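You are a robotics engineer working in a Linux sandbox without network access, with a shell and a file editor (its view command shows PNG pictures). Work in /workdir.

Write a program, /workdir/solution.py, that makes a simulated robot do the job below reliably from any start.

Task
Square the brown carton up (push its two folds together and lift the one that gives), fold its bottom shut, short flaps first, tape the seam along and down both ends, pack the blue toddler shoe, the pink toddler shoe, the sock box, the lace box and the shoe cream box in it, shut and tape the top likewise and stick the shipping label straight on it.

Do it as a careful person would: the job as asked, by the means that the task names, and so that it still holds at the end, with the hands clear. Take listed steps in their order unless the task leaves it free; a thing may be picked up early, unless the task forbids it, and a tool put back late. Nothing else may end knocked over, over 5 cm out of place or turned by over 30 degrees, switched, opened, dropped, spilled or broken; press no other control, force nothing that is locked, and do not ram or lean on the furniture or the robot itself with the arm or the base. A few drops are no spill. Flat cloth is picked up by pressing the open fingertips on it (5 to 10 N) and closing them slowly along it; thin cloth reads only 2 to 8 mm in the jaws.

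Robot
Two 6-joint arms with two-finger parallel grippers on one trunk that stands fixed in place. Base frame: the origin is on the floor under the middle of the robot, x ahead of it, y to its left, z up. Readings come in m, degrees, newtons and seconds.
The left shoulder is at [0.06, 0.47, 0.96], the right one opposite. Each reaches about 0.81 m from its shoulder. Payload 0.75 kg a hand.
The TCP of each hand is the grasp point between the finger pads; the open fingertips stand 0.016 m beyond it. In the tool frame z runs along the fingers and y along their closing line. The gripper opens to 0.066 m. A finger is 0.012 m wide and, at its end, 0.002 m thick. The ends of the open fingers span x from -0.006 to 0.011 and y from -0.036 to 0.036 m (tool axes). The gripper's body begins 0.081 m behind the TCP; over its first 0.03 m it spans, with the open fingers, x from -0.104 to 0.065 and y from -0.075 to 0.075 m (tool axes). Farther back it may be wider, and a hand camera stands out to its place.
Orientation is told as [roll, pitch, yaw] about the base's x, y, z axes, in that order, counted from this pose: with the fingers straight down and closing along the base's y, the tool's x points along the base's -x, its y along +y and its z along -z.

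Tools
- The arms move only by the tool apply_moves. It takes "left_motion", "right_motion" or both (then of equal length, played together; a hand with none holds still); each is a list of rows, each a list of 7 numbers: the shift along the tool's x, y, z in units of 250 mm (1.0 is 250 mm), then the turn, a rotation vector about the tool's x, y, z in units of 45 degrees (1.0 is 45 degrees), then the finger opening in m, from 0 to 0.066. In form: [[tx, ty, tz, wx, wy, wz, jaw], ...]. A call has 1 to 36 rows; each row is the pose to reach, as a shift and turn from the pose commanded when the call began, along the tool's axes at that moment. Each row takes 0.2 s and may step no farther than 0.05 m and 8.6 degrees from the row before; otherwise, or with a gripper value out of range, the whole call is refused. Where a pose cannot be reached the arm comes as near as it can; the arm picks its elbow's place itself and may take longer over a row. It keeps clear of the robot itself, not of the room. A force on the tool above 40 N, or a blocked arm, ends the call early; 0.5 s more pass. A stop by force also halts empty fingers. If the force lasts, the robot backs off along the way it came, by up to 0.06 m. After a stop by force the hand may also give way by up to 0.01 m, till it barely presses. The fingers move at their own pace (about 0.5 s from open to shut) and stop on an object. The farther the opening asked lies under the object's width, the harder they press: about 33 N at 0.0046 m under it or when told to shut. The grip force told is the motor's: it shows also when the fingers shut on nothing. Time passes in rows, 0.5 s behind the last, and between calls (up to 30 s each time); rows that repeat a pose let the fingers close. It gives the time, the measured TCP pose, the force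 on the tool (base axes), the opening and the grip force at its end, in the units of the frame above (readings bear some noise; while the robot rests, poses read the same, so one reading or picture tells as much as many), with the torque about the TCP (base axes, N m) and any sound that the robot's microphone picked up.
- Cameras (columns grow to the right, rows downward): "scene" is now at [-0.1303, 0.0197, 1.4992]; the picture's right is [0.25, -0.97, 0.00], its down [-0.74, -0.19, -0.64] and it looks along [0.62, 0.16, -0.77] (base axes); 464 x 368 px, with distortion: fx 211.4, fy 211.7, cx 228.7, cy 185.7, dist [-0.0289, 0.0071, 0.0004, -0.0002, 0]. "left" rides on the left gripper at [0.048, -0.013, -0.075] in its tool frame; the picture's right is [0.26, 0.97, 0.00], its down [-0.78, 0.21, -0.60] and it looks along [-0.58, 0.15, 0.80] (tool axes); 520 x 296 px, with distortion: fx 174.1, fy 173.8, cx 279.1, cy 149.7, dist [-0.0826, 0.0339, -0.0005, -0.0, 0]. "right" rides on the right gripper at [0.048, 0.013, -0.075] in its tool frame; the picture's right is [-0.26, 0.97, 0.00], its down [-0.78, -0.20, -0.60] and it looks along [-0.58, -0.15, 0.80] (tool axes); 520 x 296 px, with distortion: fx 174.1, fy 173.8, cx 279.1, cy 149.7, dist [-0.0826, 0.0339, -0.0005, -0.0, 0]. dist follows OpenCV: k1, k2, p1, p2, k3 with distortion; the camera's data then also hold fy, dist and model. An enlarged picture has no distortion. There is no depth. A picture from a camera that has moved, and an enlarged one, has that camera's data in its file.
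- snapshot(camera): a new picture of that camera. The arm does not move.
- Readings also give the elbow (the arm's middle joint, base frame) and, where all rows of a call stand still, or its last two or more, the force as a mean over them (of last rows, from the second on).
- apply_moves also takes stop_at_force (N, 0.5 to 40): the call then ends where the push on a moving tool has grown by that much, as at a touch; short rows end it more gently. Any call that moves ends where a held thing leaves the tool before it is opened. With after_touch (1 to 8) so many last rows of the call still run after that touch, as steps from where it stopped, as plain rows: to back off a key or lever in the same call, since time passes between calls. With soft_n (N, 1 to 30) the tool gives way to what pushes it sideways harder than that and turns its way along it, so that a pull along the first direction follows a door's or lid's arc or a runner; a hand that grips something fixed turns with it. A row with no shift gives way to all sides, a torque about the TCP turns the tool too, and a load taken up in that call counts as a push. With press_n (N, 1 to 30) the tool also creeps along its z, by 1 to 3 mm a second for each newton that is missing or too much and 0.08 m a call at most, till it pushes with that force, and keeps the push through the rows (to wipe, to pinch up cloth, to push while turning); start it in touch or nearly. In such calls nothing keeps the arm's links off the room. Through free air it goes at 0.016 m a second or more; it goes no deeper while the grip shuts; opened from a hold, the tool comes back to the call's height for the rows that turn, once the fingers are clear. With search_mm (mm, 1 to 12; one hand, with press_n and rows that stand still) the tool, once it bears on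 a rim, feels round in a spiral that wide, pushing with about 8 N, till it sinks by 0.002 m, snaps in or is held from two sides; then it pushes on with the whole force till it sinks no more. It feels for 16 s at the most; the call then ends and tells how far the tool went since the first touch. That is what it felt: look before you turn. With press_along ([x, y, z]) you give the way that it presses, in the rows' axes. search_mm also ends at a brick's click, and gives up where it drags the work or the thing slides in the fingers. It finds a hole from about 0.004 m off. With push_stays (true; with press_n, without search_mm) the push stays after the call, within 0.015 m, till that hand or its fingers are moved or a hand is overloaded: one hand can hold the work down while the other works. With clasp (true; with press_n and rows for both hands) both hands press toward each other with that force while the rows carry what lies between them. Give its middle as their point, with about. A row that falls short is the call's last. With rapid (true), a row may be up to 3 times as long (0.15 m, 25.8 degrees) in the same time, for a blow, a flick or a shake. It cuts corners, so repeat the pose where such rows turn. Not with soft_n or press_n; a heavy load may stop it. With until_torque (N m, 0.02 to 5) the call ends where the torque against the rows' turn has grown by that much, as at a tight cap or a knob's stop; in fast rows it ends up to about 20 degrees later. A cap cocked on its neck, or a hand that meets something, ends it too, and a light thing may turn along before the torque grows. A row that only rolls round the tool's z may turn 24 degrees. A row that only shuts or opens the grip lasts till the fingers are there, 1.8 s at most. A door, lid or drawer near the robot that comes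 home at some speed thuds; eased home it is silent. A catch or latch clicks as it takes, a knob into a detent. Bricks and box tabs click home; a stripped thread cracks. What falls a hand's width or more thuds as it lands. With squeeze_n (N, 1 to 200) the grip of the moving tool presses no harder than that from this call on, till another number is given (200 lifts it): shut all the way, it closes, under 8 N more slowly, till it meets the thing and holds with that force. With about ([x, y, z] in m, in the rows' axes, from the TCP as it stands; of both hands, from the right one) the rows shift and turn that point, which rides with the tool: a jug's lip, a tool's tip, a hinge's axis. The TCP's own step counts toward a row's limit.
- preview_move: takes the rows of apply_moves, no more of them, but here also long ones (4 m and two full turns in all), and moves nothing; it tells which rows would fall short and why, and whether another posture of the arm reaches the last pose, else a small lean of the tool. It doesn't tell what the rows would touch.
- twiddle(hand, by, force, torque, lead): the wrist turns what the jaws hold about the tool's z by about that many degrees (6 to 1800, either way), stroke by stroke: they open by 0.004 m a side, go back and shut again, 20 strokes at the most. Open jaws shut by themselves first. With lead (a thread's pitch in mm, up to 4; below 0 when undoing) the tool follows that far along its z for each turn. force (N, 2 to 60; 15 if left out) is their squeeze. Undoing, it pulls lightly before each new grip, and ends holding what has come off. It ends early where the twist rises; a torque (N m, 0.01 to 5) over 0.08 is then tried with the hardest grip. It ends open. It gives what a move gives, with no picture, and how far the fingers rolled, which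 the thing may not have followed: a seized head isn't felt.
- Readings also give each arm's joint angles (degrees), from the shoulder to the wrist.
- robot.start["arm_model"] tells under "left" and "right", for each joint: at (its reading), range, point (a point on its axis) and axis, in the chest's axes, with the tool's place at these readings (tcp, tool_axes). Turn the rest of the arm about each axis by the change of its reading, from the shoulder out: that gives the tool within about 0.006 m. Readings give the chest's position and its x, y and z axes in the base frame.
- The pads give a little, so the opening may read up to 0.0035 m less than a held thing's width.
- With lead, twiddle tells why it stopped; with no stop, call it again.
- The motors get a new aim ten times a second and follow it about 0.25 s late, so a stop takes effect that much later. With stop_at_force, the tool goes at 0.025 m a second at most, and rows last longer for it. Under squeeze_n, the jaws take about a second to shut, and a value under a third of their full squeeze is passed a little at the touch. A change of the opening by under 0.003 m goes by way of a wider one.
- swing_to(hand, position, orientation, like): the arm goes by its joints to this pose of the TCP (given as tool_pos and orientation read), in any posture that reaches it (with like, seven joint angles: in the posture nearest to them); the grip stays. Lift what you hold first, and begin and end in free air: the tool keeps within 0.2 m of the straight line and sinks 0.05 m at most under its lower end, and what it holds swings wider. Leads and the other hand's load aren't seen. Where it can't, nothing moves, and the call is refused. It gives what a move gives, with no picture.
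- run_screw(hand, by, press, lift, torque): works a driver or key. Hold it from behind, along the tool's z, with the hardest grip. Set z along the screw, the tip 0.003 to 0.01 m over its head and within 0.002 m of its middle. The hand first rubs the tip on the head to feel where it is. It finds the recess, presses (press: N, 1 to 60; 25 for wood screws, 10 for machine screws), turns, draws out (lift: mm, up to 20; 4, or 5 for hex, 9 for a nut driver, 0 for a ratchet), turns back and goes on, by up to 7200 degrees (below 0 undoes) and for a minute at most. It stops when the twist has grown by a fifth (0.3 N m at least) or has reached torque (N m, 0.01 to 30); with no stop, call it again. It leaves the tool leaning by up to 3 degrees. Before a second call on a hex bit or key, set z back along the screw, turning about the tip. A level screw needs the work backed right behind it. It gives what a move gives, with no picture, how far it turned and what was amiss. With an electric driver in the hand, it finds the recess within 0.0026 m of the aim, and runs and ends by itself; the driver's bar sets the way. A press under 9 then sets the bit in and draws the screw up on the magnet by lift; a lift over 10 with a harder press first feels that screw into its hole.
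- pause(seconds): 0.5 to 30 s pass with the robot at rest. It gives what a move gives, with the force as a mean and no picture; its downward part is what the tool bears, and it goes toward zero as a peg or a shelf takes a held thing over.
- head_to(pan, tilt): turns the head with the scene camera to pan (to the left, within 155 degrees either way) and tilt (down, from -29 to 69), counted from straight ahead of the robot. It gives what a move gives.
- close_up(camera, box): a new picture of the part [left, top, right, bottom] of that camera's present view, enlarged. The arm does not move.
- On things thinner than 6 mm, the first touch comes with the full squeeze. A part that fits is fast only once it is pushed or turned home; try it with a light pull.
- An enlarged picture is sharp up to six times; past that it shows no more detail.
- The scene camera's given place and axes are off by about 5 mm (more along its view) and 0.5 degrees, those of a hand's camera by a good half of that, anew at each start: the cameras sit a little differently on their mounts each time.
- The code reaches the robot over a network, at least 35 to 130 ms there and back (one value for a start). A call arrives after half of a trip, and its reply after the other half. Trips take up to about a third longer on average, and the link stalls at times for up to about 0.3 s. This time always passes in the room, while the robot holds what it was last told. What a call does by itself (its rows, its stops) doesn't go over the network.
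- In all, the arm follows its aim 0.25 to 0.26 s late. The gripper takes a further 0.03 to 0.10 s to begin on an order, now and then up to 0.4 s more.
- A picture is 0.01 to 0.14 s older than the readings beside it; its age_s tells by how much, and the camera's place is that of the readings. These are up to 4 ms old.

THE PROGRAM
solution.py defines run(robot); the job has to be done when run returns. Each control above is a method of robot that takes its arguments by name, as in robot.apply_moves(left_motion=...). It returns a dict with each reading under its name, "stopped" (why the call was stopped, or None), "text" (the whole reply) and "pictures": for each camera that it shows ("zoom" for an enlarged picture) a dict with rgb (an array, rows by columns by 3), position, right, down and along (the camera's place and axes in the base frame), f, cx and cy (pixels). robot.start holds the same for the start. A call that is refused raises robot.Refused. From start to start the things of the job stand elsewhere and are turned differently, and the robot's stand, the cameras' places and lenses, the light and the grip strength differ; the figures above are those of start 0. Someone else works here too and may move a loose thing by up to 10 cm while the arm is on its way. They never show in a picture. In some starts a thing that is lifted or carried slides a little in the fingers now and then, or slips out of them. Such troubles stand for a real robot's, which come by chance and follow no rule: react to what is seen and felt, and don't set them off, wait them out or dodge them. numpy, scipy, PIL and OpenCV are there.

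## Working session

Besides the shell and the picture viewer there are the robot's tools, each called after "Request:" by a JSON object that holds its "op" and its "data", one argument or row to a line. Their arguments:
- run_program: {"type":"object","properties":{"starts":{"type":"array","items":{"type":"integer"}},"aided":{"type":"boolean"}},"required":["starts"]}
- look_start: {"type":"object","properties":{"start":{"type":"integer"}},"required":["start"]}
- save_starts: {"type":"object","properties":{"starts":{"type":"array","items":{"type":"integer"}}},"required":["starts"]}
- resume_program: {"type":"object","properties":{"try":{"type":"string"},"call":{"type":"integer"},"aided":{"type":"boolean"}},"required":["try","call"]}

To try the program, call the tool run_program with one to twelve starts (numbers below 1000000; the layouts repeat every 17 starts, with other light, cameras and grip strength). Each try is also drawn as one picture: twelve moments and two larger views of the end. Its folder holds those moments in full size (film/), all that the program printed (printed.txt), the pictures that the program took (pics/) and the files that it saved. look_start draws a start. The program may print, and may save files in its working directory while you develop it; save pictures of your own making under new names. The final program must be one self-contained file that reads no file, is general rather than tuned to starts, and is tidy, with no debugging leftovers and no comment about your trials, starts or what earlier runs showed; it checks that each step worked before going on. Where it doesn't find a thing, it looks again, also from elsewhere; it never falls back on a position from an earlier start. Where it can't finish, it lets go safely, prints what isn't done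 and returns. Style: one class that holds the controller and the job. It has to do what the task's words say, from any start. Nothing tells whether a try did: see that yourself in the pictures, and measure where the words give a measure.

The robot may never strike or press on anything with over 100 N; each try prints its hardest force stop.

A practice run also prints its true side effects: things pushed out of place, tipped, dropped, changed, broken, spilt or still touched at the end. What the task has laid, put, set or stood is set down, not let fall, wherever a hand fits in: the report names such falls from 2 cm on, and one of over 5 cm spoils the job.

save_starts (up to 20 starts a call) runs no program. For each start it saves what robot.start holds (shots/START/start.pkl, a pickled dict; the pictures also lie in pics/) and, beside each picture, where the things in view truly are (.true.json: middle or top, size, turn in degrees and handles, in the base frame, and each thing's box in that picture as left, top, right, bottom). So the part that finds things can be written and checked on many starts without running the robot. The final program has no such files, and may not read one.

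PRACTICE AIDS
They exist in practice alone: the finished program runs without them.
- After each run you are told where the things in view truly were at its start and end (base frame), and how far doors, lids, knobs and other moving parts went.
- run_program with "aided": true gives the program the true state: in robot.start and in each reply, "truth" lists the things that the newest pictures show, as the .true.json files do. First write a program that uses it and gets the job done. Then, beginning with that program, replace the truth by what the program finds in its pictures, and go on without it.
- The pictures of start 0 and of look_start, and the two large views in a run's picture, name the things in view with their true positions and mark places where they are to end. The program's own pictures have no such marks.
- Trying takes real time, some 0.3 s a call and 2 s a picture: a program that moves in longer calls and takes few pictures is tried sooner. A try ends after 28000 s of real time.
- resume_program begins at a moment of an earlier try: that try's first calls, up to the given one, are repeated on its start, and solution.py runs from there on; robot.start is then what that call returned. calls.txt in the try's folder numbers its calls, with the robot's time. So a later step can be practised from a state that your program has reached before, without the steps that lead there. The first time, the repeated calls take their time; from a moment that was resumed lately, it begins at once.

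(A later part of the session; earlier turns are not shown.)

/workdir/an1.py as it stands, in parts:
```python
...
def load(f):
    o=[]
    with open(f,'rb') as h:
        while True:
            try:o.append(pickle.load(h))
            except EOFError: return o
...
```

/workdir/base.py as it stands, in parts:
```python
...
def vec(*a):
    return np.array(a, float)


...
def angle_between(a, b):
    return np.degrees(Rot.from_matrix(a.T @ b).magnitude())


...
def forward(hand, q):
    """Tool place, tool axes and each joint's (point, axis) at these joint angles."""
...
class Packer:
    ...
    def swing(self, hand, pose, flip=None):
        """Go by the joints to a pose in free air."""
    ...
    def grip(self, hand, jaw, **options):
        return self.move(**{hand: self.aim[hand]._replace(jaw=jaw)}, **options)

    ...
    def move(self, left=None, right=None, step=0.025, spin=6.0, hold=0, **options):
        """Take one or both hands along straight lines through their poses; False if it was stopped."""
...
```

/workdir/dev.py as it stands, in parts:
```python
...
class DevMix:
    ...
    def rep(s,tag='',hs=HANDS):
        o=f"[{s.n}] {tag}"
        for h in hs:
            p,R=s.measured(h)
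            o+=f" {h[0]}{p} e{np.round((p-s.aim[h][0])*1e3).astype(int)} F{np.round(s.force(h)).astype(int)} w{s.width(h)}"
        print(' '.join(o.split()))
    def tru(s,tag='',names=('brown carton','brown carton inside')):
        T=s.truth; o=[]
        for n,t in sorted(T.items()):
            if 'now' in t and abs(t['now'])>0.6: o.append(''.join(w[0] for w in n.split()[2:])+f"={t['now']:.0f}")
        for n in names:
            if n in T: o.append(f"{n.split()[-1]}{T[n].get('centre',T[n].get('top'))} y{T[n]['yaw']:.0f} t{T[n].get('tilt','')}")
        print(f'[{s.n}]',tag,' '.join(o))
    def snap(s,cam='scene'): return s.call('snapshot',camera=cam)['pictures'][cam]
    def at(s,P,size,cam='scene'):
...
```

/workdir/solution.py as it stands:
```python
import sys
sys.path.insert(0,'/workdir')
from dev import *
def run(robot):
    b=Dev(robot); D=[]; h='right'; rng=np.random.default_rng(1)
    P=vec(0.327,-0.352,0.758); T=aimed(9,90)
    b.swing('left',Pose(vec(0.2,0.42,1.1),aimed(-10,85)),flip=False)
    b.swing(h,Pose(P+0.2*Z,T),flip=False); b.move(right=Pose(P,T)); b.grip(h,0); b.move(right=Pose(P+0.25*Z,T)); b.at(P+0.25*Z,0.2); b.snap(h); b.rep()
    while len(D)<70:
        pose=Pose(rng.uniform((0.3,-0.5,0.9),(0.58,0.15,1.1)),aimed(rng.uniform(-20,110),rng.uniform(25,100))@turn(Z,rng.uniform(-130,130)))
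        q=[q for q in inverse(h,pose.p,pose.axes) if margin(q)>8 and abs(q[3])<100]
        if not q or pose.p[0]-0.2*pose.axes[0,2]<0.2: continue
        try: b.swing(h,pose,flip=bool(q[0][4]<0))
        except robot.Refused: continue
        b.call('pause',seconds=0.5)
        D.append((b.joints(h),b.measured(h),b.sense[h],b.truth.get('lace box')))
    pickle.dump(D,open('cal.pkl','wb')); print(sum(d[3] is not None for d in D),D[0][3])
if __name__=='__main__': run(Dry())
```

Request:
{"op": "run_program", "data": {
  "starts": [14,31],
  "aided": true
}}

```text
start 14: the program ran to its end; ended at 271 s after 159 calls; force stops 0; side effects: pk lace is still touched; picture: runs/041_start14/film.png
truly, at the start (base frame, m): blue toddler shoe middle [0.444, -0.457, 0.781], turned 1.0 degrees; brown carton inside top [0.405, 0.13, 0.828], turned -90.0 degrees; pink toddler shoe middle [0.594, -0.331, 0.781], turned -108.0 degrees; sock box middle [0.459, -0.301, 0.756], turned 68.0 degrees; lace box middle [0.327, -0.352, 0.752], turned -81.0 degrees; shoe cream box middle [0.485, -0.392, 0.757], turned -89.0 degrees; shipping label middle [0.685, 0.235, 0.815], turned -90.0 degrees; brown carton back bottom flap middle [0.356, -0.04, 0.752], turned to 0.0 degrees (shut 90.0, open 0.0); brown carton front bottom flap middle [0.356, 0.13, 0.742], turned to 0.0 degrees (shut 90.0, open 0.0); brown carton right wall middle [0.455, -0.08, 0.745], turned to 2.0 degrees (shut 90.0, open 0.0); brown carton right bottom flap middle [0.36, -0.08, 0.745], turned to -0.0 degrees (shut 90.0, open 0.0); brown carton left bottom flap middle [0.36, 0.17, 0.749], turned to 0.0 degrees (shut 90.0, open 0.0); brown carton back wall middle [0.455, -0.04, 0.752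], turned to 178.0 degrees (shut 90.0, open 0.0); brown carton left wall middle [0.455, 0.17, 0.749], turned to 2.0 degrees (shut 90.0, open 0.0); brown carton back top flap middle [0.554, -0.04, 0.752], turned to 0.0 degrees (shut 90.0, open 0.0); brown carton front top flap middle [0.554, 0.13, 0.742], turned to 0.0 degrees (shut 90.0, open 0.0)
truly, at the end (base frame, m): blue toddler shoe middle [0.444, -0.457, 0.781], turned 1.0 degrees; brown carton inside top [0.405, 0.13, 0.828], turned -90.0 degrees; pink toddler shoe middle [0.594, -0.331, 0.781], turned -108.0 degrees; sock box middle [0.459, -0.301, 0.756], turned 68.0 degrees; lace box middle [0.34, -0.182, 0.958], turned -76.0 degrees; shoe cream box middle [0.485, -0.392, 0.757], turned -89.0 degrees; shipping label middle [0.685, 0.235, 0.815], turned -90.0 degrees; brown carton right bottom flap middle [0.36, -0.08, 0.745], turned to -0.0 degrees (shut 90.0, open 0.0); brown carton back bottom flap middle [0.356, -0.04, 0.752], turned to 0.0 degrees (shut 90.0, open 0.0); brown carton back wall middle [0.455, -0.04, 0.752], turned to 178.0 degrees (shut 90.0, open 0.0); brown carton back top flap middle [0.554, -0.04, 0.752], turned to 0.0 degrees (shut 90.0, open 0.0); brown carton front bottom flap middle [0.356, 0.13, 0.742], turned to 0.0 degrees (shut 90.0, open 0.0); brown carton left bottom flap middle [0.36, 0.17, 0.749], turned to 0.0 degrees (shut 90.0, open 0.0); brown carton left wall middle [0.455, 0.17, 0.749], turned to 2.0 degrees (shut 90.0, open 0.0); red tape gun middle [0.474, 0.409, 0.769], turned 10.0 degrees; brown carton front top flap middle [0.554, 0.13, 0.742], turned to 0.0 degrees (shut 90.0, open 0.0)
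truly, parts that move: brown carton back bottom flap turns from 90 (shut) to 0 (open) degrees: 0 at the start, 0 to 0 on the way, 0 at the end; brown carton front bottom flap turns from 90 (shut) to 0 (open) degrees: 0 at the start, 0 to 0 on the way, 0 at the end; brown carton right wall turns from 90 (shut) to 0 (open) degrees: 2 at the start, 2 to 2 on the way, 2 at the end; brown carton right bottom flap turns from 90 (shut) to 0 (open) degrees: -0 at the start, -0 to -0 on the way, -0 at the end; brown carton left bottom flap turns from 90 (shut) to 0 (open) degrees: 0 at the start, 0 to 0 on the way, 0 at the end; brown carton back wall turns from 90 (shut) to 0 (open) degrees: 178 at the start, 178 to 178 on the way, 178 at the end; brown carton left wall turns from 90 (shut) to 0 (open) degrees: 2 at the start, 2 to 2 on the way, 2 at the end; brown carton back top flap turns from 90 (shut) to 0 (open) degrees: 0 at the start, 0 to 0 on the way, 0 at the end
[8] l[0.2 0.421 1.1 ] e[0 1 0] F[ 1 -2 1] w0.0659 r[ 0.327 -0.354 1.008] e[ 0 -2 0] F[ 1 0 -3] w0.038
70 {'name': 'lace box', 'centre': [0.532, -0.235, 1.005], 'size': [0.04, 0.07, 0.024], 'yaw': -117.0, 'tilt': 8, 'foot_top_z': [0.988, 1.023]}

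start 31: the program ran to its end; ended at 274 s after 159 calls; force stops 0; side effects: pk lace is still touched; picture: runs/041_start31/film.png
truly, at the start (base frame, m): blue toddler shoe middle [0.444, -0.457, 0.781], turned 1.0 degrees; brown carton inside top [0.405, 0.13, 0.828], turned -90.0 degrees; pink toddler shoe middle [0.594, -0.331, 0.781], turned -108.0 degrees; sock box middle [0.459, -0.301, 0.756], turned 68.0 degrees; lace box middle [0.327, -0.352, 0.752], turned -81.0 degrees; shoe cream box middle [0.485, -0.392, 0.757], turned -89.0 degrees; shipping label middle [0.685, 0.235, 0.815], turned -90.0 degrees; brown carton left bottom flap middle [0.36, 0.17, 0.749], turned to 0.0 degrees (shut 90.0, open 0.0); brown carton front bottom flap middle [0.356, 0.13, 0.742], turned to 0.0 degrees (shut 90.0, open 0.0); brown carton left wall middle [0.455, 0.17, 0.749], turned to 2.0 degrees (shut 90.0, open 0.0); brown carton back bottom flap middle [0.356, -0.04, 0.752], turned to 0.0 degrees (shut 90.0, open 0.0); brown carton back wall middle [0.455, -0.04, 0.752], turned to 178.0 degrees (shut 90.0, open 0.0); brown carton left top flap middle [0.55, 0.17, 0.749], turned to 0.0 degrees (shut 90.0, open 0.0); brown carton front top flap middle [0.554, 0.13, 0.742], turned to 0.0 degrees (shut 90.0, open 0.0); brown carton back top flap middle [0.554, -0.04, 0.752], turned to 0.0 degrees (shut 90.0, open 0.0); red tape gun middle [0.474, 0.409, 0.769], turned 10.0 degrees
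truly, at the end (base frame, m): blue toddler shoe middle [0.444, -0.457, 0.781], turned 1.0 degrees; brown carton inside top [0.405, 0.13, 0.828], turned -90.0 degrees; pink toddler shoe middle [0.594, -0.331, 0.781], turned -108.0 degrees; sock box middle [0.459, -0.301, 0.756], turned 68.0 degrees; lace box middle [0.338, -0.184, 0.963], turned -75.0 degrees; shoe cream box middle [0.485, -0.392, 0.757], turned -89.0 degrees; shipping label middle [0.685, 0.235, 0.815], turned -90.0 degrees; brown carton right bottom flap middle [0.36, -0.08, 0.745], turned to -0.0 degrees (shut 90.0, open 0.0); brown carton back bottom flap middle [0.356, -0.04, 0.752], turned to 0.0 degrees (shut 90.0, open 0.0); brown carton back wall middle [0.455, -0.04, 0.752], turned to 178.0 degrees (shut 90.0, open 0.0); brown carton back top flap middle [0.554, -0.04, 0.752], turned to 0.0 degrees (shut 90.0, open 0.0); brown carton front bottom flap middle [0.356, 0.13, 0.742], turned to 0.0 degrees (shut 90.0, open 0.0); brown carton left bottom flap middle [0.36, 0.17, 0.749], turned to 0.0 degrees (shut 90.0, open 0.0); brown carton left wall middle [0.455, 0.17, 0.749], turned to 2.0 degrees (shut 90.0, open 0.0); red tape gun middle [0.474, 0.409, 0.769], turned 10.0 degrees; brown carton front top flap middle [0.554, 0.13, 0.742], turned to 0.0 degrees (shut 90.0, open 0.0)
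truly, parts that move: brown carton left bottom flap turns from 90 (shut) to 0 (open) degrees: 0 at the start, 0 to 0 on the way, 0 at the end; brown carton front bottom flap turns from 90 (shut) to 0 (open) degrees: 0 at the start, 0 to 0 on the way, 0 at the end; brown carton left wall turns from 90 (shut) to 0 (open) degrees: 2 at the start, 2 to 2 on the way, 2 at the end; brown carton back bottom flap turns from 90 (shut) to 0 (open) degrees: 0 at the start, 0 to 0 on the way, 0 at the end; brown carton back wall turns from 90 (shut) to 0 (open) degrees: 178 at the start, 178 to 178 on the way, 178 at the end; brown carton left top flap turns from 90 (shut) to 0 (open) degrees: 0 at the start, 0 to 0 on the way, 0 at the end; brown carton front top flap turns from 90 (shut) to 0 (open) degrees: 0 at the start, 0 to 0 on the way, 0 at the end; brown carton back top flap turns from 90 (shut) to 0 (open) degrees: 0 at the start, 0 to 0 on the way, 0 at the end
[8] l[0.2 0.421 1.099] e[-1 1 -1] F[ 1 -1 2] w0.066 r[ 0.327 -0.354 1.008] e[ 0 -2 0] F[ 0 0 -3] w0.038
70 {'name': 'lace box', 'centre': [0.533, -0.236, 1.004], 'size': [0.04, 0.07, 0.024], 'yaw': -118.0, 'tilt': 9, 'foot_top_z': [0.986, 1.021]}
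```

```bash
cd /workdir; ls -ld --time-style=full-iso runs/04[12]*/{pics/000_scene.png,cal.pkl} | cut -c30-
```

```text
82 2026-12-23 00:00:12.991639750 +0000 runs/041_start14/cal.pkl
40 1970-01-01 00:00:00.000000000 +0000 runs/041_start14/pics/000_scene.png
82 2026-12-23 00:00:12.766978663 +0000 runs/041_start31/cal.pkl
54 1970-01-01 00:00:00.000000000 +0000 runs/041_start31/pics/000_scene.png
```

```bash
cd /workdir && cat > t1.py <<'E'
from dev import *
for run in ('041_start14','041_start31'):
    D=pickle.load(open(f'runs/{run}/cal.pkl','rb')); h='right'
    E=[];J=[];L=[];S=[];Rs=[];F=[];Q=[]
    for q,(p,R),s,t in D:
        p2,R2,js=forward(h,q); F.append(np.r_[(p2-p)*1000,angle_between(R,R2)])
        E.append((t['centre']-p)*1000); J.append(np.array([np.cross(a,p-o) for o,a in js]).T*17.45); Rs.append(R); S.append(s);Q.append(np.radians(q))
        L.append([-np.cross(a,p-0.12*R[:,2]-o)[2] for o,a in js])
    E,J,L,S,Rs,Q=map(np.array,(E,J,L,S,Rs,Q)); print('fk-read',np.std(F,0),np.mean(F,0),'raw',E.std(0))
    B=dict(tool=Rs,off=J[:,:,:5],flex=(J*L[:,None])[:,:,1:5],back=(J*np.tanh(L/0.005)[:,None])[:,:,3:5],sense=(J*S[:,None])[:,:,:5],base=np.eye(3)+0*Rs,tilt=np.array([np.cross(np.eye(3),d[1][0]-vec(0.06,-0.47,0.96)).T[:,:2] for d in D])*17.45,gain=(J*Q[:,None])[:,:,:5])
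    for ks in ('tool','tool off','tool off flex','tool off back','tool off sense','tool off base tilt','tool off gain','tool off flex back sense base tilt gain'):
        A=np.concatenate([B[k] for k in ks.split()],2).reshape(E.size,-1); x=np.linalg.lstsq(A,E.ravel())[0]; r=(A@x-E.ravel()).reshape(-1,3)
        print(ks,r.std(0).round(1),' '.join(f'{v:.1f}' for v in x))
E
python3 t1.py
```

```text
fk-read [0.202 0.293 0.362 0.034] [ 0.422  0.178 -0.272  0.098] raw [3.654 3.544 3.8  ]
tool [1.7 1.8 3.4] -0.5 -0.1 11.1
tool off [1.7 1.7 3.4] -0.5 0.1 11.0 -0.2 0.1 -0.1 0.2 0.3
tool off flex [1.6 1.7 3.4] -0.5 0.1 10.4 -0.1 0.2 -0.1 0.1 0.3 -0.1 0.1 -6.0 -2.0
tool off back [1.6 1.7 3.4] -0.5 0.1 10.7 -0.2 0.1 -0.1 0.2 0.3 -0.1 -0.0
tool off sense [1.7 1.6 3.3] -0.5 0.1 10.8 -0.2 0.1 -0.1 0.2 0.3 -0.1 -0.1 -0.1 -0.0 -0.1
tool off base tilt [1.6 1.6 3.3] -0.4 0.1 10.5 -0.1 -0.9 0.0 0.1 0.4 1.2 0.1 0.9 -0.6 0.9
tool off gain [1.7 1.6 3.4] -0.5 0.1 10.3 0.0 0.2 -0.0 0.0 0.3 -0.2 -0.0 -0.0 0.2 -0.1
tool off flex back sense base tilt gain [1.6 1.6 3.2] -0.4 0.1 8.4 -0.1 1.1 -0.9 -0.0 0.7 -5.3 3.5 17.7 -13.7 -0.1 -0.1 -0.0 -0.1 -0.1 -0.0 -0.0 1.0 0.5 0.8 -0.7 1.1 0.0 1.3 -0.0 1.7 -0.2
fk-read [0.227 0.249 0.332 0.038] [ 0.411  0.212 -0.347  0.098] raw [2.411 2.456 1.593]
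tool [0.6 0.9 1.1] -0.5 -0.2 7.7
tool off [0.5 0.8 1. ] -0.4 -0.1 7.9 -0.1 0.0 -0.1 0.1 0.3
tool off flex [0.5 0.8 0.9] -0.5 -0.0 7.7 -0.1 0.2 -0.7 0.1 0.3 -0.2 1.8 -2.5 -1.1
tool off back [0.5 0.7 1. ] -0.4 -0.1 7.8 -0.1 0.0 -0.1 0.1 0.3 -0.1 0.0
tool off sense [0.5 0.7 1. ] -0.4 -0.0 7.8 -0.1 0.1 -0.1 0.1 0.3 -0.0 -0.0 -0.0 0.0 -0.0
tool off base tilt [0.5 0.6 0.9] -0.4 -0.0 7.2 -0.0 -0.1 -0.0 0.0 0.5 1.5 0.1 -0.1 -0.1 0.1
tool off gain [0.5 0.7 1. ] -0.4 -0.0 7.1 -0.0 0.2 -0.2 0.0 0.4 -0.1 -0.1 0.0 0.2 -0.0
tool off flex back sense base tilt gain [0.5 0.6 0.9] -0.4 -0.0 6.4 -0.0 0.5 -0.8 0.0 0.4 -1.6 2.4 13.9 -6.0 -0.1 -0.0 -0.0 -0.0 -0.0 -0.0 0.0 1.3 0.1 -0.1 -0.1 0.2 -0.0 0.4 0.0 1.0 0.0
```

```bash
cd /workdir && cat > t1.py <<'E'
from dev import *
for run in ('041_start14','041_start31'):
    D=pickle.load(open(f'runs/{run}/cal.pkl','rb')); h='right'
    for q,(p,R),s,t in D[::5]:
        print(q.astype(int),(R.T@(t['centre']-p)*1000).round(),((t['centre']-p-R@vec(-.0005,0,.0077))*1000).round(),t['tilt'],round(np.degrees(np.arccos(-R[2,2]))),t['yaw'],round(np.degrees(np.arctan2(-R[1,1],-R[0,1]))))
E
python3 t1.py
```

```text
[28 31 54 -5 88 55] [-1. -1.  5.] [-0. -1.  3.] 8 8 -117.0 -116
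[53 17 85 38 37 26] [ 0. -0.  5.] [-1. -2.  2.] 50 50 -82.0 -80
[  1   0  97   0  46 -48] [0. 0. 6.] [-1. -0.  1.] 37 37 -48.0 -47
[ 20 -32 149   0  21  18] [ 2. -1.  6.] [-3. -1.  0.] 41 41 -86.0 -84
[   9   34   85   67   75 -167] [-1. -1.  8.] [-0.  0.  1.] 62 63 35.0 36
[ 19  -1 114  45  63 139] [-2. -0.  8.] [-1. -0. -1.] 43 41 136.0 138
[ 36  28  55 -27  72  67] [-2. -1. 14.] [ 4. -2. -4.] 28 36 -117.0 -116
[-13  19  77  50  94 -69] [-0.  0. 13.] [-0.  4. -3.] 45 51 -25.0 -24
[ 33 -11 124  28  37   0] [-0. -0. 14.] [ 1.  3. -5.] 31 36 -69.0 -67
[ 18  14  96  43  50 -72] [-0.  0. 14.] [ 1.  4. -5.] 34 42 -22.0 -21
[ -5 -31 146  41  48  22] [ 0.  0. 14.] [ 3.  4. -5.] 40 38 -145.0 -143
[42 49 31  0 68 96] [-2. -0. 15.] [ 3.  1. -7.] 31 30 -147.0 -145
[ 33  17  71  -3  67 -26] [ 0. -1. 15.] [ 3.  0. -6.] 18 24 -33.0 -31
[  7  11 101   4  48  75] [ 0. -1. 15.] [ 2.  1. -7.] 21 19 -162.0 -160
[28 31 54 -6 88 55] [-2. -1.  6.] [ 0. -1.  2.] 9 8 -118.0 -116
[53 17 85 38 37 26] [-1. -1.  6.] [ 0. -2.  0.] 50 50 -82.0 -79
[  1   0  97   0  46 -47] [-1.  0.  6.] [-1.  0.  1.] 37 37 -49.0 -47
[ 20 -32 149   0  20  19] [ 0. -1.  7.] [-1. -1. -1.] 41 42 -86.0 -84
[   9   34   85   67   75 -167] [-1. -1.  6.] [ 0. -1.  2.] 64 63 34.0 36
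[ 19  -1 114  45  63 139] [-1. -0.  7.] [-1. -1.  1.] 41 41 136.0 138
[ 36  28  55 -27  73  67] [-2. -1.  8.] [ 0. -1.  0.] 36 36 -117.0 -116
[-13  19  77  50  94 -69] [ 0. -0.  7.] [-0. -1. -0.] 51 51 -25.0 -24
[ 33 -11 124  28  37   0] [ 0. -0.  7.] [-1. -1. -0.] 36 36 -69.0 -67
[ 18  14  96  43  51 -72] [-0. -0.  9.] [ 0.  0. -1.] 42 42 -22.0 -21
[ -5 -31 146  41  48  21] [0. 0. 9.] [ 0.  1. -1.] 37 38 -145.0 -143
[42 50 31  0 69 96] [-1. -1.  9.] [ 0. -0. -1.] 29 30 -146.0 -145
[ 33  17  70  -3  68 -26] [ 0. -1.  9.] [ 1. -1. -1.] 24 24 -33.0 -31
[  7  11 101   4  48  76] [-0.  0. 10.] [ 1.  0. -2.] 19 19 -162.0 -160
```

```bash
cd /workdir && python3 - <<'E'
s=open('solution.py').read()
s=s.replace("b.at(P+0.25*Z,0.2); b.snap(h); b.rep()","""Q=vec(0.38,0.0,0.772)
    b.move(right=[Pose(Q+0.1*Z,T),Pose(Q,T)]); b.grip(h,0.066); b.move(right=[Pose(Q+0.2*Z,T),Pose(vec(0.2,-0.42,1.1),T)])
    h='left'; b.swing(h,Pose(Q+0.15*Z,T),flip=False); b.move(left=Pose(Q,T)); b.snap(h); b.tru('',['lace box']); b.grip(h,0); b.rep(); b.tru('',['lace box']); b.at(Q,0.15); b.move(left=Pose(Q+0.2*Z,T)); b.snap(h); M=np.diag([1,-1,1.])""")
s=s.replace("        q=[q for","        pose=Pose(M@pose.p,M@pose.axes@M)\n        q=[q for").replace("<70","<40")
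open('solution.py','w').write(s)
E
python3 solution.py 2>&1| tail -1; rm cal.pkl
```

```text
base.Failure: the right arm cannot follow its way at [0.38  0.    0.972] [56. 52. 29. -0. 99. 47.] Nonerm: cannot remove 'cal.pkl': No such file or directory
```

Request:
{"op": "run_program", "data": {
  "starts": [14,31],
  "aided": true
}}

```text
start 14: the program crashed; ended at 16 s after 7 calls; force stops 0; side effects: pk carton back bottom is still touched; picture: runs/042_start14/film.png
truly, at the start (base frame, m): blue toddler shoe middle [0.444, -0.457, 0.781], turned 1.0 degrees; brown carton inside top [0.405, 0.13, 0.828], turned -90.0 degrees; pink toddler shoe middle [0.594, -0.331, 0.781], turned -108.0 degrees; sock box middle [0.459, -0.301, 0.756], turned 68.0 degrees; lace box middle [0.327, -0.352, 0.752], turned -81.0 degrees; shoe cream box middle [0.485, -0.392, 0.757], turned -89.0 degrees; shipping label middle [0.685, 0.235, 0.815], turned -90.0 degrees; brown carton back bottom flap middle [0.356, -0.04, 0.752], turned to 0.0 degrees (shut 90.0, open 0.0); brown carton front bottom flap middle [0.356, 0.13, 0.742], turned to 0.0 degrees (shut 90.0, open 0.0); brown carton right wall middle [0.455, -0.08, 0.745], turned to 2.0 degrees (shut 90.0, open 0.0); brown carton right bottom flap middle [0.36, -0.08, 0.745], turned to -0.0 degrees (shut 90.0, open 0.0); brown carton left bottom flap middle [0.36, 0.17, 0.749], turned to 0.0 degrees (shut 90.0, open 0.0); brown carton back wall middle [0.455, -0.04, 0.752], turned to 178.0 degrees (shut 90.0, open 0.0); brown carton left wall middle [0.455, 0.17, 0.749], turned to 2.0 degrees (shut 90.0, open 0.0); brown carton back top flap middle [0.554, -0.04, 0.752], turned to 0.0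 degrees (shut 90.0, open 0.0); brown carton front top flap middle [0.554, 0.13, 0.742], turned to 0.0 degrees (shut 90.0, open 0.0)
truly, at the end (base frame, m): blue toddler shoe middle [0.444, -0.457, 0.781], turned 1.0 degrees; brown carton inside top [0.405, 0.13, 0.828], turned -90.0 degrees; pink toddler shoe middle [0.594, -0.331, 0.781], turned -108.0 degrees; sock box middle [0.459, -0.301, 0.756], turned 68.0 degrees; lace box middle [0.379, -0.001, 0.765], turned -83.0 degrees; shoe cream box middle [0.485, -0.392, 0.757], turned -89.0 degrees; shipping label middle [0.685, 0.235, 0.815], turned -90.0 degrees; brown carton back bottom flap middle [0.356, -0.04, 0.751], turned to 0.1 degrees (shut 90.0, open 0.0); brown carton back wall middle [0.455, -0.04, 0.752], turned to 178.0 degrees (shut 90.0, open 0.0); brown carton front bottom flap middle [0.356, 0.13, 0.742], turned to 0.0 degrees (shut 90.0, open 0.0); brown carton left bottom flap middle [0.36, 0.17, 0.749], turned to 0.0 degrees (shut 90.0, open 0.0); brown carton back top flap middle [0.554, -0.04, 0.752], turned to 0.0 degrees (shut 90.0, open 0.0); brown carton left wall middle [0.455, 0.17, 0.749], turned to 2.0 degrees (shut 90.0, open 0.0); brown carton front top flap middle [0.554, 0.13, 0.742], turned to 0.0 degrees (shut 90.0, open 0.0); brown carton left top flap middle [0.55, 0.17, 0.749], turned to 0.0 degrees (shut 90.0, open 0.0); label feeder middle [0.711, 0.235, 0.777], turned -90.0 degrees
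truly, parts that move: brown carton back bottom flap turns from 90 (shut) to 0 (open) degrees: 0 at the start, 0 to 0.1 on the way, 0.1 at the end; brown carton front bottom flap turns from 90 (shut) to 0 (open) degrees: 0 at the start, 0 to 0 on the way, 0 at the end; brown carton right wall turns from 90 (shut) to 0 (open) degrees: 2 at the start, 2 to 2 on the way, 2 at the end; brown carton right bottom flap turns from 90 (shut) to 0 (open) degrees: -0 at the start, -0 to -0 on the way, -0 at the end; brown carton left bottom flap turns from 90 (shut) to 0 (open) degrees: 0 at the start, 0 to 0 on the way, 0 at the end; brown carton back wall turns from 90 (shut) to 0 (open) degrees: 178 at the start, 178 to 178 on the way, 178 at the end; brown carton left wall turns from 90 (shut) to 0 (open) degrees: 2 at the start, 2 to 2 on the way, 2 at the end; brown carton back top flap turns from 90 (shut) to 0 (open) degrees: 0 at the start, 0 to 0 on the way, 0 at the end
Traceback (most recent call last):
  File "solution.py", line 9, in run
    b.move(right=[Pose(Q+0.1*Z,T),Pose(Q,T)]); b.grip(h,0.066); b.move(right=[Pose(Q+0.2*Z,T),Pose(vec(0.2,-0.42,1.1),T)])
                                                                ~~~~~~^^^^^^^^^^^^^^^^^^^^^^^^^^^^^^^^^^^^^^^^^^^^^^^^^^^^
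  File "/workdir/base.py", line 176, in move
    orders = {h: self.orders(h, rows[h][1:] + rows[h][-1:] * hold) for h in ways}
                 ~~~~~~~~~~~^^^^^^^^^^^^^^^^^^^^^^^^^^^^^^^^^^^^^^
  File "/workdir/base.py", line 196, in orders
    raise Failure(f"the {hand} arm cannot follow its way at {np.round(pose.p, 3)} {np.round(before)} {q}")
base.Failure: the right arm cannot follow its way at [0.38  0.    0.972] [56. 52. 29. -0. 99. 47.] None

start 31: the program crashed; ended at 16 s after 7 calls; force stops 0; side effects: pk carton back bottom is still touched; picture: runs/042_start31/film.png
truly, at the start (base frame, m): blue toddler shoe middle [0.444, -0.457, 0.781], turned 1.0 degrees; brown carton inside top [0.405, 0.13, 0.828], turned -90.0 degrees; pink toddler shoe middle [0.594, -0.331, 0.781], turned -108.0 degrees; sock box middle [0.459, -0.301, 0.756], turned 68.0 degrees; lace box middle [0.327, -0.352, 0.752], turned -81.0 degrees; shoe cream box middle [0.485, -0.392, 0.757], turned -89.0 degrees; shipping label middle [0.685, 0.235, 0.815], turned -90.0 degrees; brown carton left bottom flap middle [0.36, 0.17, 0.749], turned to 0.0 degrees (shut 90.0, open 0.0); brown carton front bottom flap middle [0.356, 0.13, 0.742], turned to 0.0 degrees (shut 90.0, open 0.0); brown carton left wall middle [0.455, 0.17, 0.749], turned to 2.0 degrees (shut 90.0, open 0.0); brown carton back bottom flap middle [0.356, -0.04, 0.752], turned to 0.0 degrees (shut 90.0, open 0.0); brown carton back wall middle [0.455, -0.04, 0.752], turned to 178.0 degrees (shut 90.0, open 0.0); brown carton left top flap middle [0.55, 0.17, 0.749], turned to 0.0 degrees (shut 90.0, open 0.0); brown carton front top flap middle [0.554, 0.13, 0.742], turned to 0.0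 degrees (shut 90.0, open 0.0); brown carton back top flap middle [0.554, -0.04, 0.752], turned to 0.0 degrees (shut 90.0, open 0.0); red tape gun middle [0.474, 0.409, 0.769], turned 10.0 degrees
truly, at the end (base frame, m): blue toddler shoe middle [0.444, -0.457, 0.781], turned 1.0 degrees; brown carton inside top [0.406, 0.132, 0.828], turned -90.0 degrees; pink toddler shoe middle [0.594, -0.331, 0.781], turned -108.0 degrees; sock box middle [0.459, -0.301, 0.756], turned 68.0 degrees; lace box middle [0.381, 0.0, 0.765], turned -82.0 degrees; shoe cream box middle [0.485, -0.392, 0.757], turned -89.0 degrees; shipping label middle [0.685, 0.235, 0.815], turned -90.0 degrees; brown carton back bottom flap middle [0.356, -0.038, 0.751], turned to 0.4 degrees (shut 90.0, open 0.0); brown carton back wall middle [0.454, -0.038, 0.752], turned to 178.0 degrees (shut 90.0, open 0.0); brown carton front bottom flap middle [0.356, 0.132, 0.742], turned to 0.0 degrees (shut 90.0, open 0.0); brown carton left bottom flap middle [0.36, 0.172, 0.749], turned to 0.0 degrees (shut 90.0, open 0.0); brown carton back top flap middle [0.553, -0.039, 0.752], turned to 0.0 degrees (shut 90.0, open 0.0); brown carton left wall middle [0.455, 0.172, 0.749], turned to 2.0 degrees (shut 90.0, open 0.0); brown carton front top flap middle [0.554, 0.131, 0.742], turned to 0.0 degrees (shut 90.0, open 0.0); brown carton left top flap middle [0.55, 0.171, 0.749], turned to 0.0 degrees (shut 90.0, open 0.0); label feeder middle [0.711, 0.235, 0.777], turned -90.0 degrees
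truly, parts that move: brown carton left bottom flap turns from 90 (shut) to 0 (open) degrees: 0 at the start, 0 to 0 on the way, 0 at the end; brown carton front bottom flap turns from 90 (shut) to 0 (open) degrees: 0 at the start, 0 to 0 on the way, 0 at the end; brown carton left wall turns from 90 (shut) to 0 (open) degrees: 2 at the start, 2 to 2 on the way, 2 at the end; brown carton back bottom flap turns from 90 (shut) to 0 (open) degrees: 0 at the start, 0 to 0.4 on the way, 0.4 at the end; brown carton back wall turns from 90 (shut) to 0 (open) degrees: 178 at the start, 178 to 178 on the way, 178 at the end; brown carton left top flap turns from 90 (shut) to 0 (open) degrees: 0 at the start, 0 to 0 on the way, 0 at the end; brown carton front top flap turns from 90 (shut) to 0 (open) degrees: 0 at the start, 0 to 0 on the way, 0 at the end; brown carton back top flap turns from 90 (shut) to 0 (open) degrees: 0 at the start, 0 to 0 on the way, 0 at the end
Traceback (most recent call last):
  File "solution.py", line 9, in run
    b.move(right=[Pose(Q+0.1*Z,T),Pose(Q,T)]); b.grip(h,0.066); b.move(right=[Pose(Q+0.2*Z,T),Pose(vec(0.2,-0.42,1.1),T)])
                                                                ~~~~~~^^^^^^^^^^^^^^^^^^^^^^^^^^^^^^^^^^^^^^^^^^^^^^^^^^^^
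  File "/workdir/base.py", line 176, in move
    orders = {h: self.orders(h, rows[h][1:] + rows[h][-1:] * hold) for h in ways}
                 ~~~~~~~~~~~^^^^^^^^^^^^^^^^^^^^^^^^^^^^^^^^^^^^^^
  File "/workdir/base.py", line 196, in orders
    raise Failure(f"the {hand} arm cannot follow its way at {np.round(pose.p, 3)} {np.round(before)} {q}")
base.Failure: the right arm cannot follow its way at [0.38  0.    0.972] [56. 52. 29. -0. 99. 47.] None
```

```bash
cd /workdir && cat > t1.py <<'E'
from dev import *
for run in ('042_start14','042_start31'):
    D=[d for d in pickle.load(open(f'runs/{run}/cal.pkl','rb')) if d[3]]; h='left'
    E=[];J=[];L=[];S=[];Rs=[];F=[];Q=[]
    for q,(p,R),s,t in D:
        p2,R2,js=forward(h,q); F.append(np.r_[(p2-p)*1000,angle_between(R,R2)])
        E.append((t['centre']-p)*1000); J.append(np.array([np.cross(a,p-o) for o,a in js]).T*17.45); Rs.append(R); S.append(s);Q.append(np.radians(q))
        L.append([-np.cross(a,p-0.12*R[:,2]-o)[2] for o,a in js])
    E,J,L,S,Rs,Q=map(np.array,(E,J,L,S,Rs,Q)); print('fk-read',np.std(F,0),np.mean(F,0),'raw',E.std(0))
    B=dict(tool=Rs,off=J[:,:,:5],flex=(J*L[:,None])[:,:,1:5],sense=(J*S[:,None])[:,:,:5],base=np.eye(3)+0*Rs)
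    for ks in ('tool','tool off','tool off flex','tool off base'):
        A=np.concatenate([B[k] for k in ks.split()],2).reshape(E.size,-1); x=np.linalg.lstsq(A,E.ravel())[0]; r=(A@x-E.ravel()).reshape(-1,3)
        print(ks,r.std(0).round(1),' '.join(f'{v:.1f}' for v in x))
    for q,(p,R),s,t in D[::8]:
        print(q.astype(int),(R.T@(t['centre']-p)*1000).round(),t['tilt'],round(np.degrees(np.arccos(-R[2,2]))),t['yaw'],round(np.degrees(np.arctan2(-R[1,1],-R[0,1]))))
E
python3 t1.py
```

```text
Traceback (most recent call last):
  File "/workdir/t1.py", line 3, in <module>
    D=[d for d in pickle.load(open(f'runs/{run}/cal.pkl','rb')) if d[3]]; h='left'
                              ~~~~^^^^^^^^^^^^^^^^^^^^^^^^^^^^
FileNotFoundError: [Errno 2] No such file or directory: 'runs/042_start14/cal.pkl'
```

```bash
cd /workdir && sed -i 's/Pose(Q+0.2\*Z,T)/Pose(Q+0.1*Z,T)/g; s/Q+0.15\*Z/Q+0.1*Z/' solution.py && python3 solution.py 2>&1| tail -1; rm cal.pkl; sed -i "s/('042_start14','042_start31')/('043_start14',)/" t1.py
```

```text
0 None
```

Request:
{"op": "run_program", "data": {
  "starts": [14],
  "aided": true
}}

```text
start 14: the program ran to its end; ended at 177 s after 103 calls; force stops 0; side effects: pk lace is still touched; picture: runs/043_start14/film.png
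truly, at the start (base frame, m): blue toddler shoe middle [0.444, -0.457, 0.781], turned 1.0 degrees; brown carton inside top [0.405, 0.13, 0.828], turned -90.0 degrees; pink toddler shoe middle [0.594, -0.331, 0.781], turned -108.0 degrees; sock box middle [0.459, -0.301, 0.756], turned 68.0 degrees; lace box middle [0.327, -0.352, 0.752], turned -81.0 degrees; shoe cream box middle [0.485, -0.392, 0.757], turned -89.0 degrees; shipping label middle [0.685, 0.235, 0.815], turned -90.0 degrees; brown carton back bottom flap middle [0.356, -0.04, 0.752], turned to 0.0 degrees (shut 90.0, open 0.0); brown carton front bottom flap middle [0.356, 0.13, 0.742], turned to 0.0 degrees (shut 90.0, open 0.0); brown carton right wall middle [0.455, -0.08, 0.745], turned to 2.0 degrees (shut 90.0, open 0.0); brown carton right bottom flap middle [0.36, -0.08, 0.745], turned to -0.0 degrees (shut 90.0, open 0.0); brown carton left bottom flap middle [0.36, 0.17, 0.749], turned to 0.0 degrees (shut 90.0, open 0.0); brown carton back wall middle [0.455, -0.04, 0.752], turned to 178.0 degrees (shut 90.0, open 0.0); brown carton left wall middle [0.455, 0.17, 0.749], turned to 2.0 degrees (shut 90.0, open 0.0); brown carton back top flap middle [0.554, -0.04, 0.752], turned to 0.0 degrees (shut 90.0, open 0.0); brown carton front top flap middle [0.554, 0.13, 0.742], turned to 0.0 degrees (shut 90.0, open 0.0)
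truly, at the end (base frame, m): blue toddler shoe middle [0.444, -0.457, 0.781], turned 1.0 degrees; brown carton inside top [0.407, 0.135, 0.828], turned -91.0 degrees; pink toddler shoe middle [0.594, -0.331, 0.781], turned -108.0 degrees; sock box middle [0.459, -0.301, 0.756], turned 68.0 degrees; lace box middle [0.523, 0.479, 1.036], turned -135.0 degrees; shoe cream box middle [0.485, -0.392, 0.757], turned -89.0 degrees; shipping label middle [0.685, 0.235, 0.815], turned -90.0 degrees; red tape gun middle [0.474, 0.409, 0.769], turned 10.0 degrees; label feeder middle [0.711, 0.235, 0.777], turned -90.0 degrees; brown carton left top flap middle [0.552, 0.172, 0.749], turned to 0.0 degrees (shut 90.0, open 0.0); brown carton left wall middle [0.457, 0.174, 0.749], turned to 2.0 degrees (shut 90.0, open 0.0)
truly, parts that move: brown carton back bottom flap turns from 90 (shut) to 0 (open) degrees: 0 at the start, 0 to 0.4 on the way, 0.4 at the end; brown carton front bottom flap turns from 90 (shut) to 0 (open) degrees: 0 at the start, 0 to 0 on the way, 0 at the end; brown carton right wall turns from 90 (shut) to 0 (open) degrees: 2 at the start, 2 to 2 on the way, 2 at the end; brown carton right bottom flap turns from 90 (shut) to 0 (open) degrees: -0 at the start, -0.1 to -0 on the way, -0.1 at the end; brown carton left bottom flap turns from 90 (shut) to 0 (open) degrees: 0 at the start, 0 to 0 on the way, 0 at the end; brown carton back wall turns from 90 (shut) to 0 (open) degrees: 178 at the start, 178 to 178 on the way, 178 at the end; brown carton left wall turns from 90 (shut) to 0 (open) degrees: 2 at the start, 2 to 2 on the way, 2 at the end; brown carton back top flap turns from 90 (shut) to 0 (open) degrees: 0 at the start, 0 to 0 on the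 way, 0 at the end
[11]  bw=178 lw=2 rw=2 box[0.378, 0.002, 0.765] y-83 t0
[12] l[ 0.377 -0. 0.772] e[-3 0 0] F[-3 5 4] w0.0382 r[ 0.199 -0.418 1.101] e[-1 2 1] F[-1 1 -1] w0.0659
[12]  bw=178 lw=2 rw=2 box[0.375, 0.011, 0.765] y-81 t1
40 {'name': 'lace box', 'centre': [0.529, 0.243, 0.995], 'size': [0.04, 0.07, 0.024], 'yaw': -64.0, 'tilt': 8, 'foot_top_z': [0.978, 1.012]}
```

```bash
cd /workdir && python3 t1.py
```

```text
fk-read [0.185 0.269 0.324 0.041] [ 0.419 -0.255 -0.294  0.109] raw [ 9.673 12.8    8.988]
tool [4.5 7.7 7.6] 9.9 1.7 22.3
tool off [2.4 4.  5.3] 9.9 0.2 25.0 -2.1 0.1 -0.4 4.1 1.9
tool off flex [2.3 4.1 5.2] 9.8 -0.0 24.2 -2.0 1.3 -1.1 4.0 2.3 -1.9 0.7 1.9 15.0
tool off base [1.9 2.7 5.2] 10.1 -0.2 22.0 -1.1 -0.4 0.2 3.8 3.1 10.6 2.9 -1.9
[28 31 54 -5 88 54] [ 4.  6. 10.] 8 8 -64.0 -63
[ 34  11  89  55  67 -93] [7. 4. 7.] 66 54 160.0 162
[  47   40   51   14   66 -127] [15. -8. 21.] 31 25 98.0 99
[ -5 -12 107  18  78 166] [12.  6. 23.] 21 19 81.0 83
[   0   -8  123    0   73 -126] [ 6.  2. 28.] 31 9 142.0 142
```

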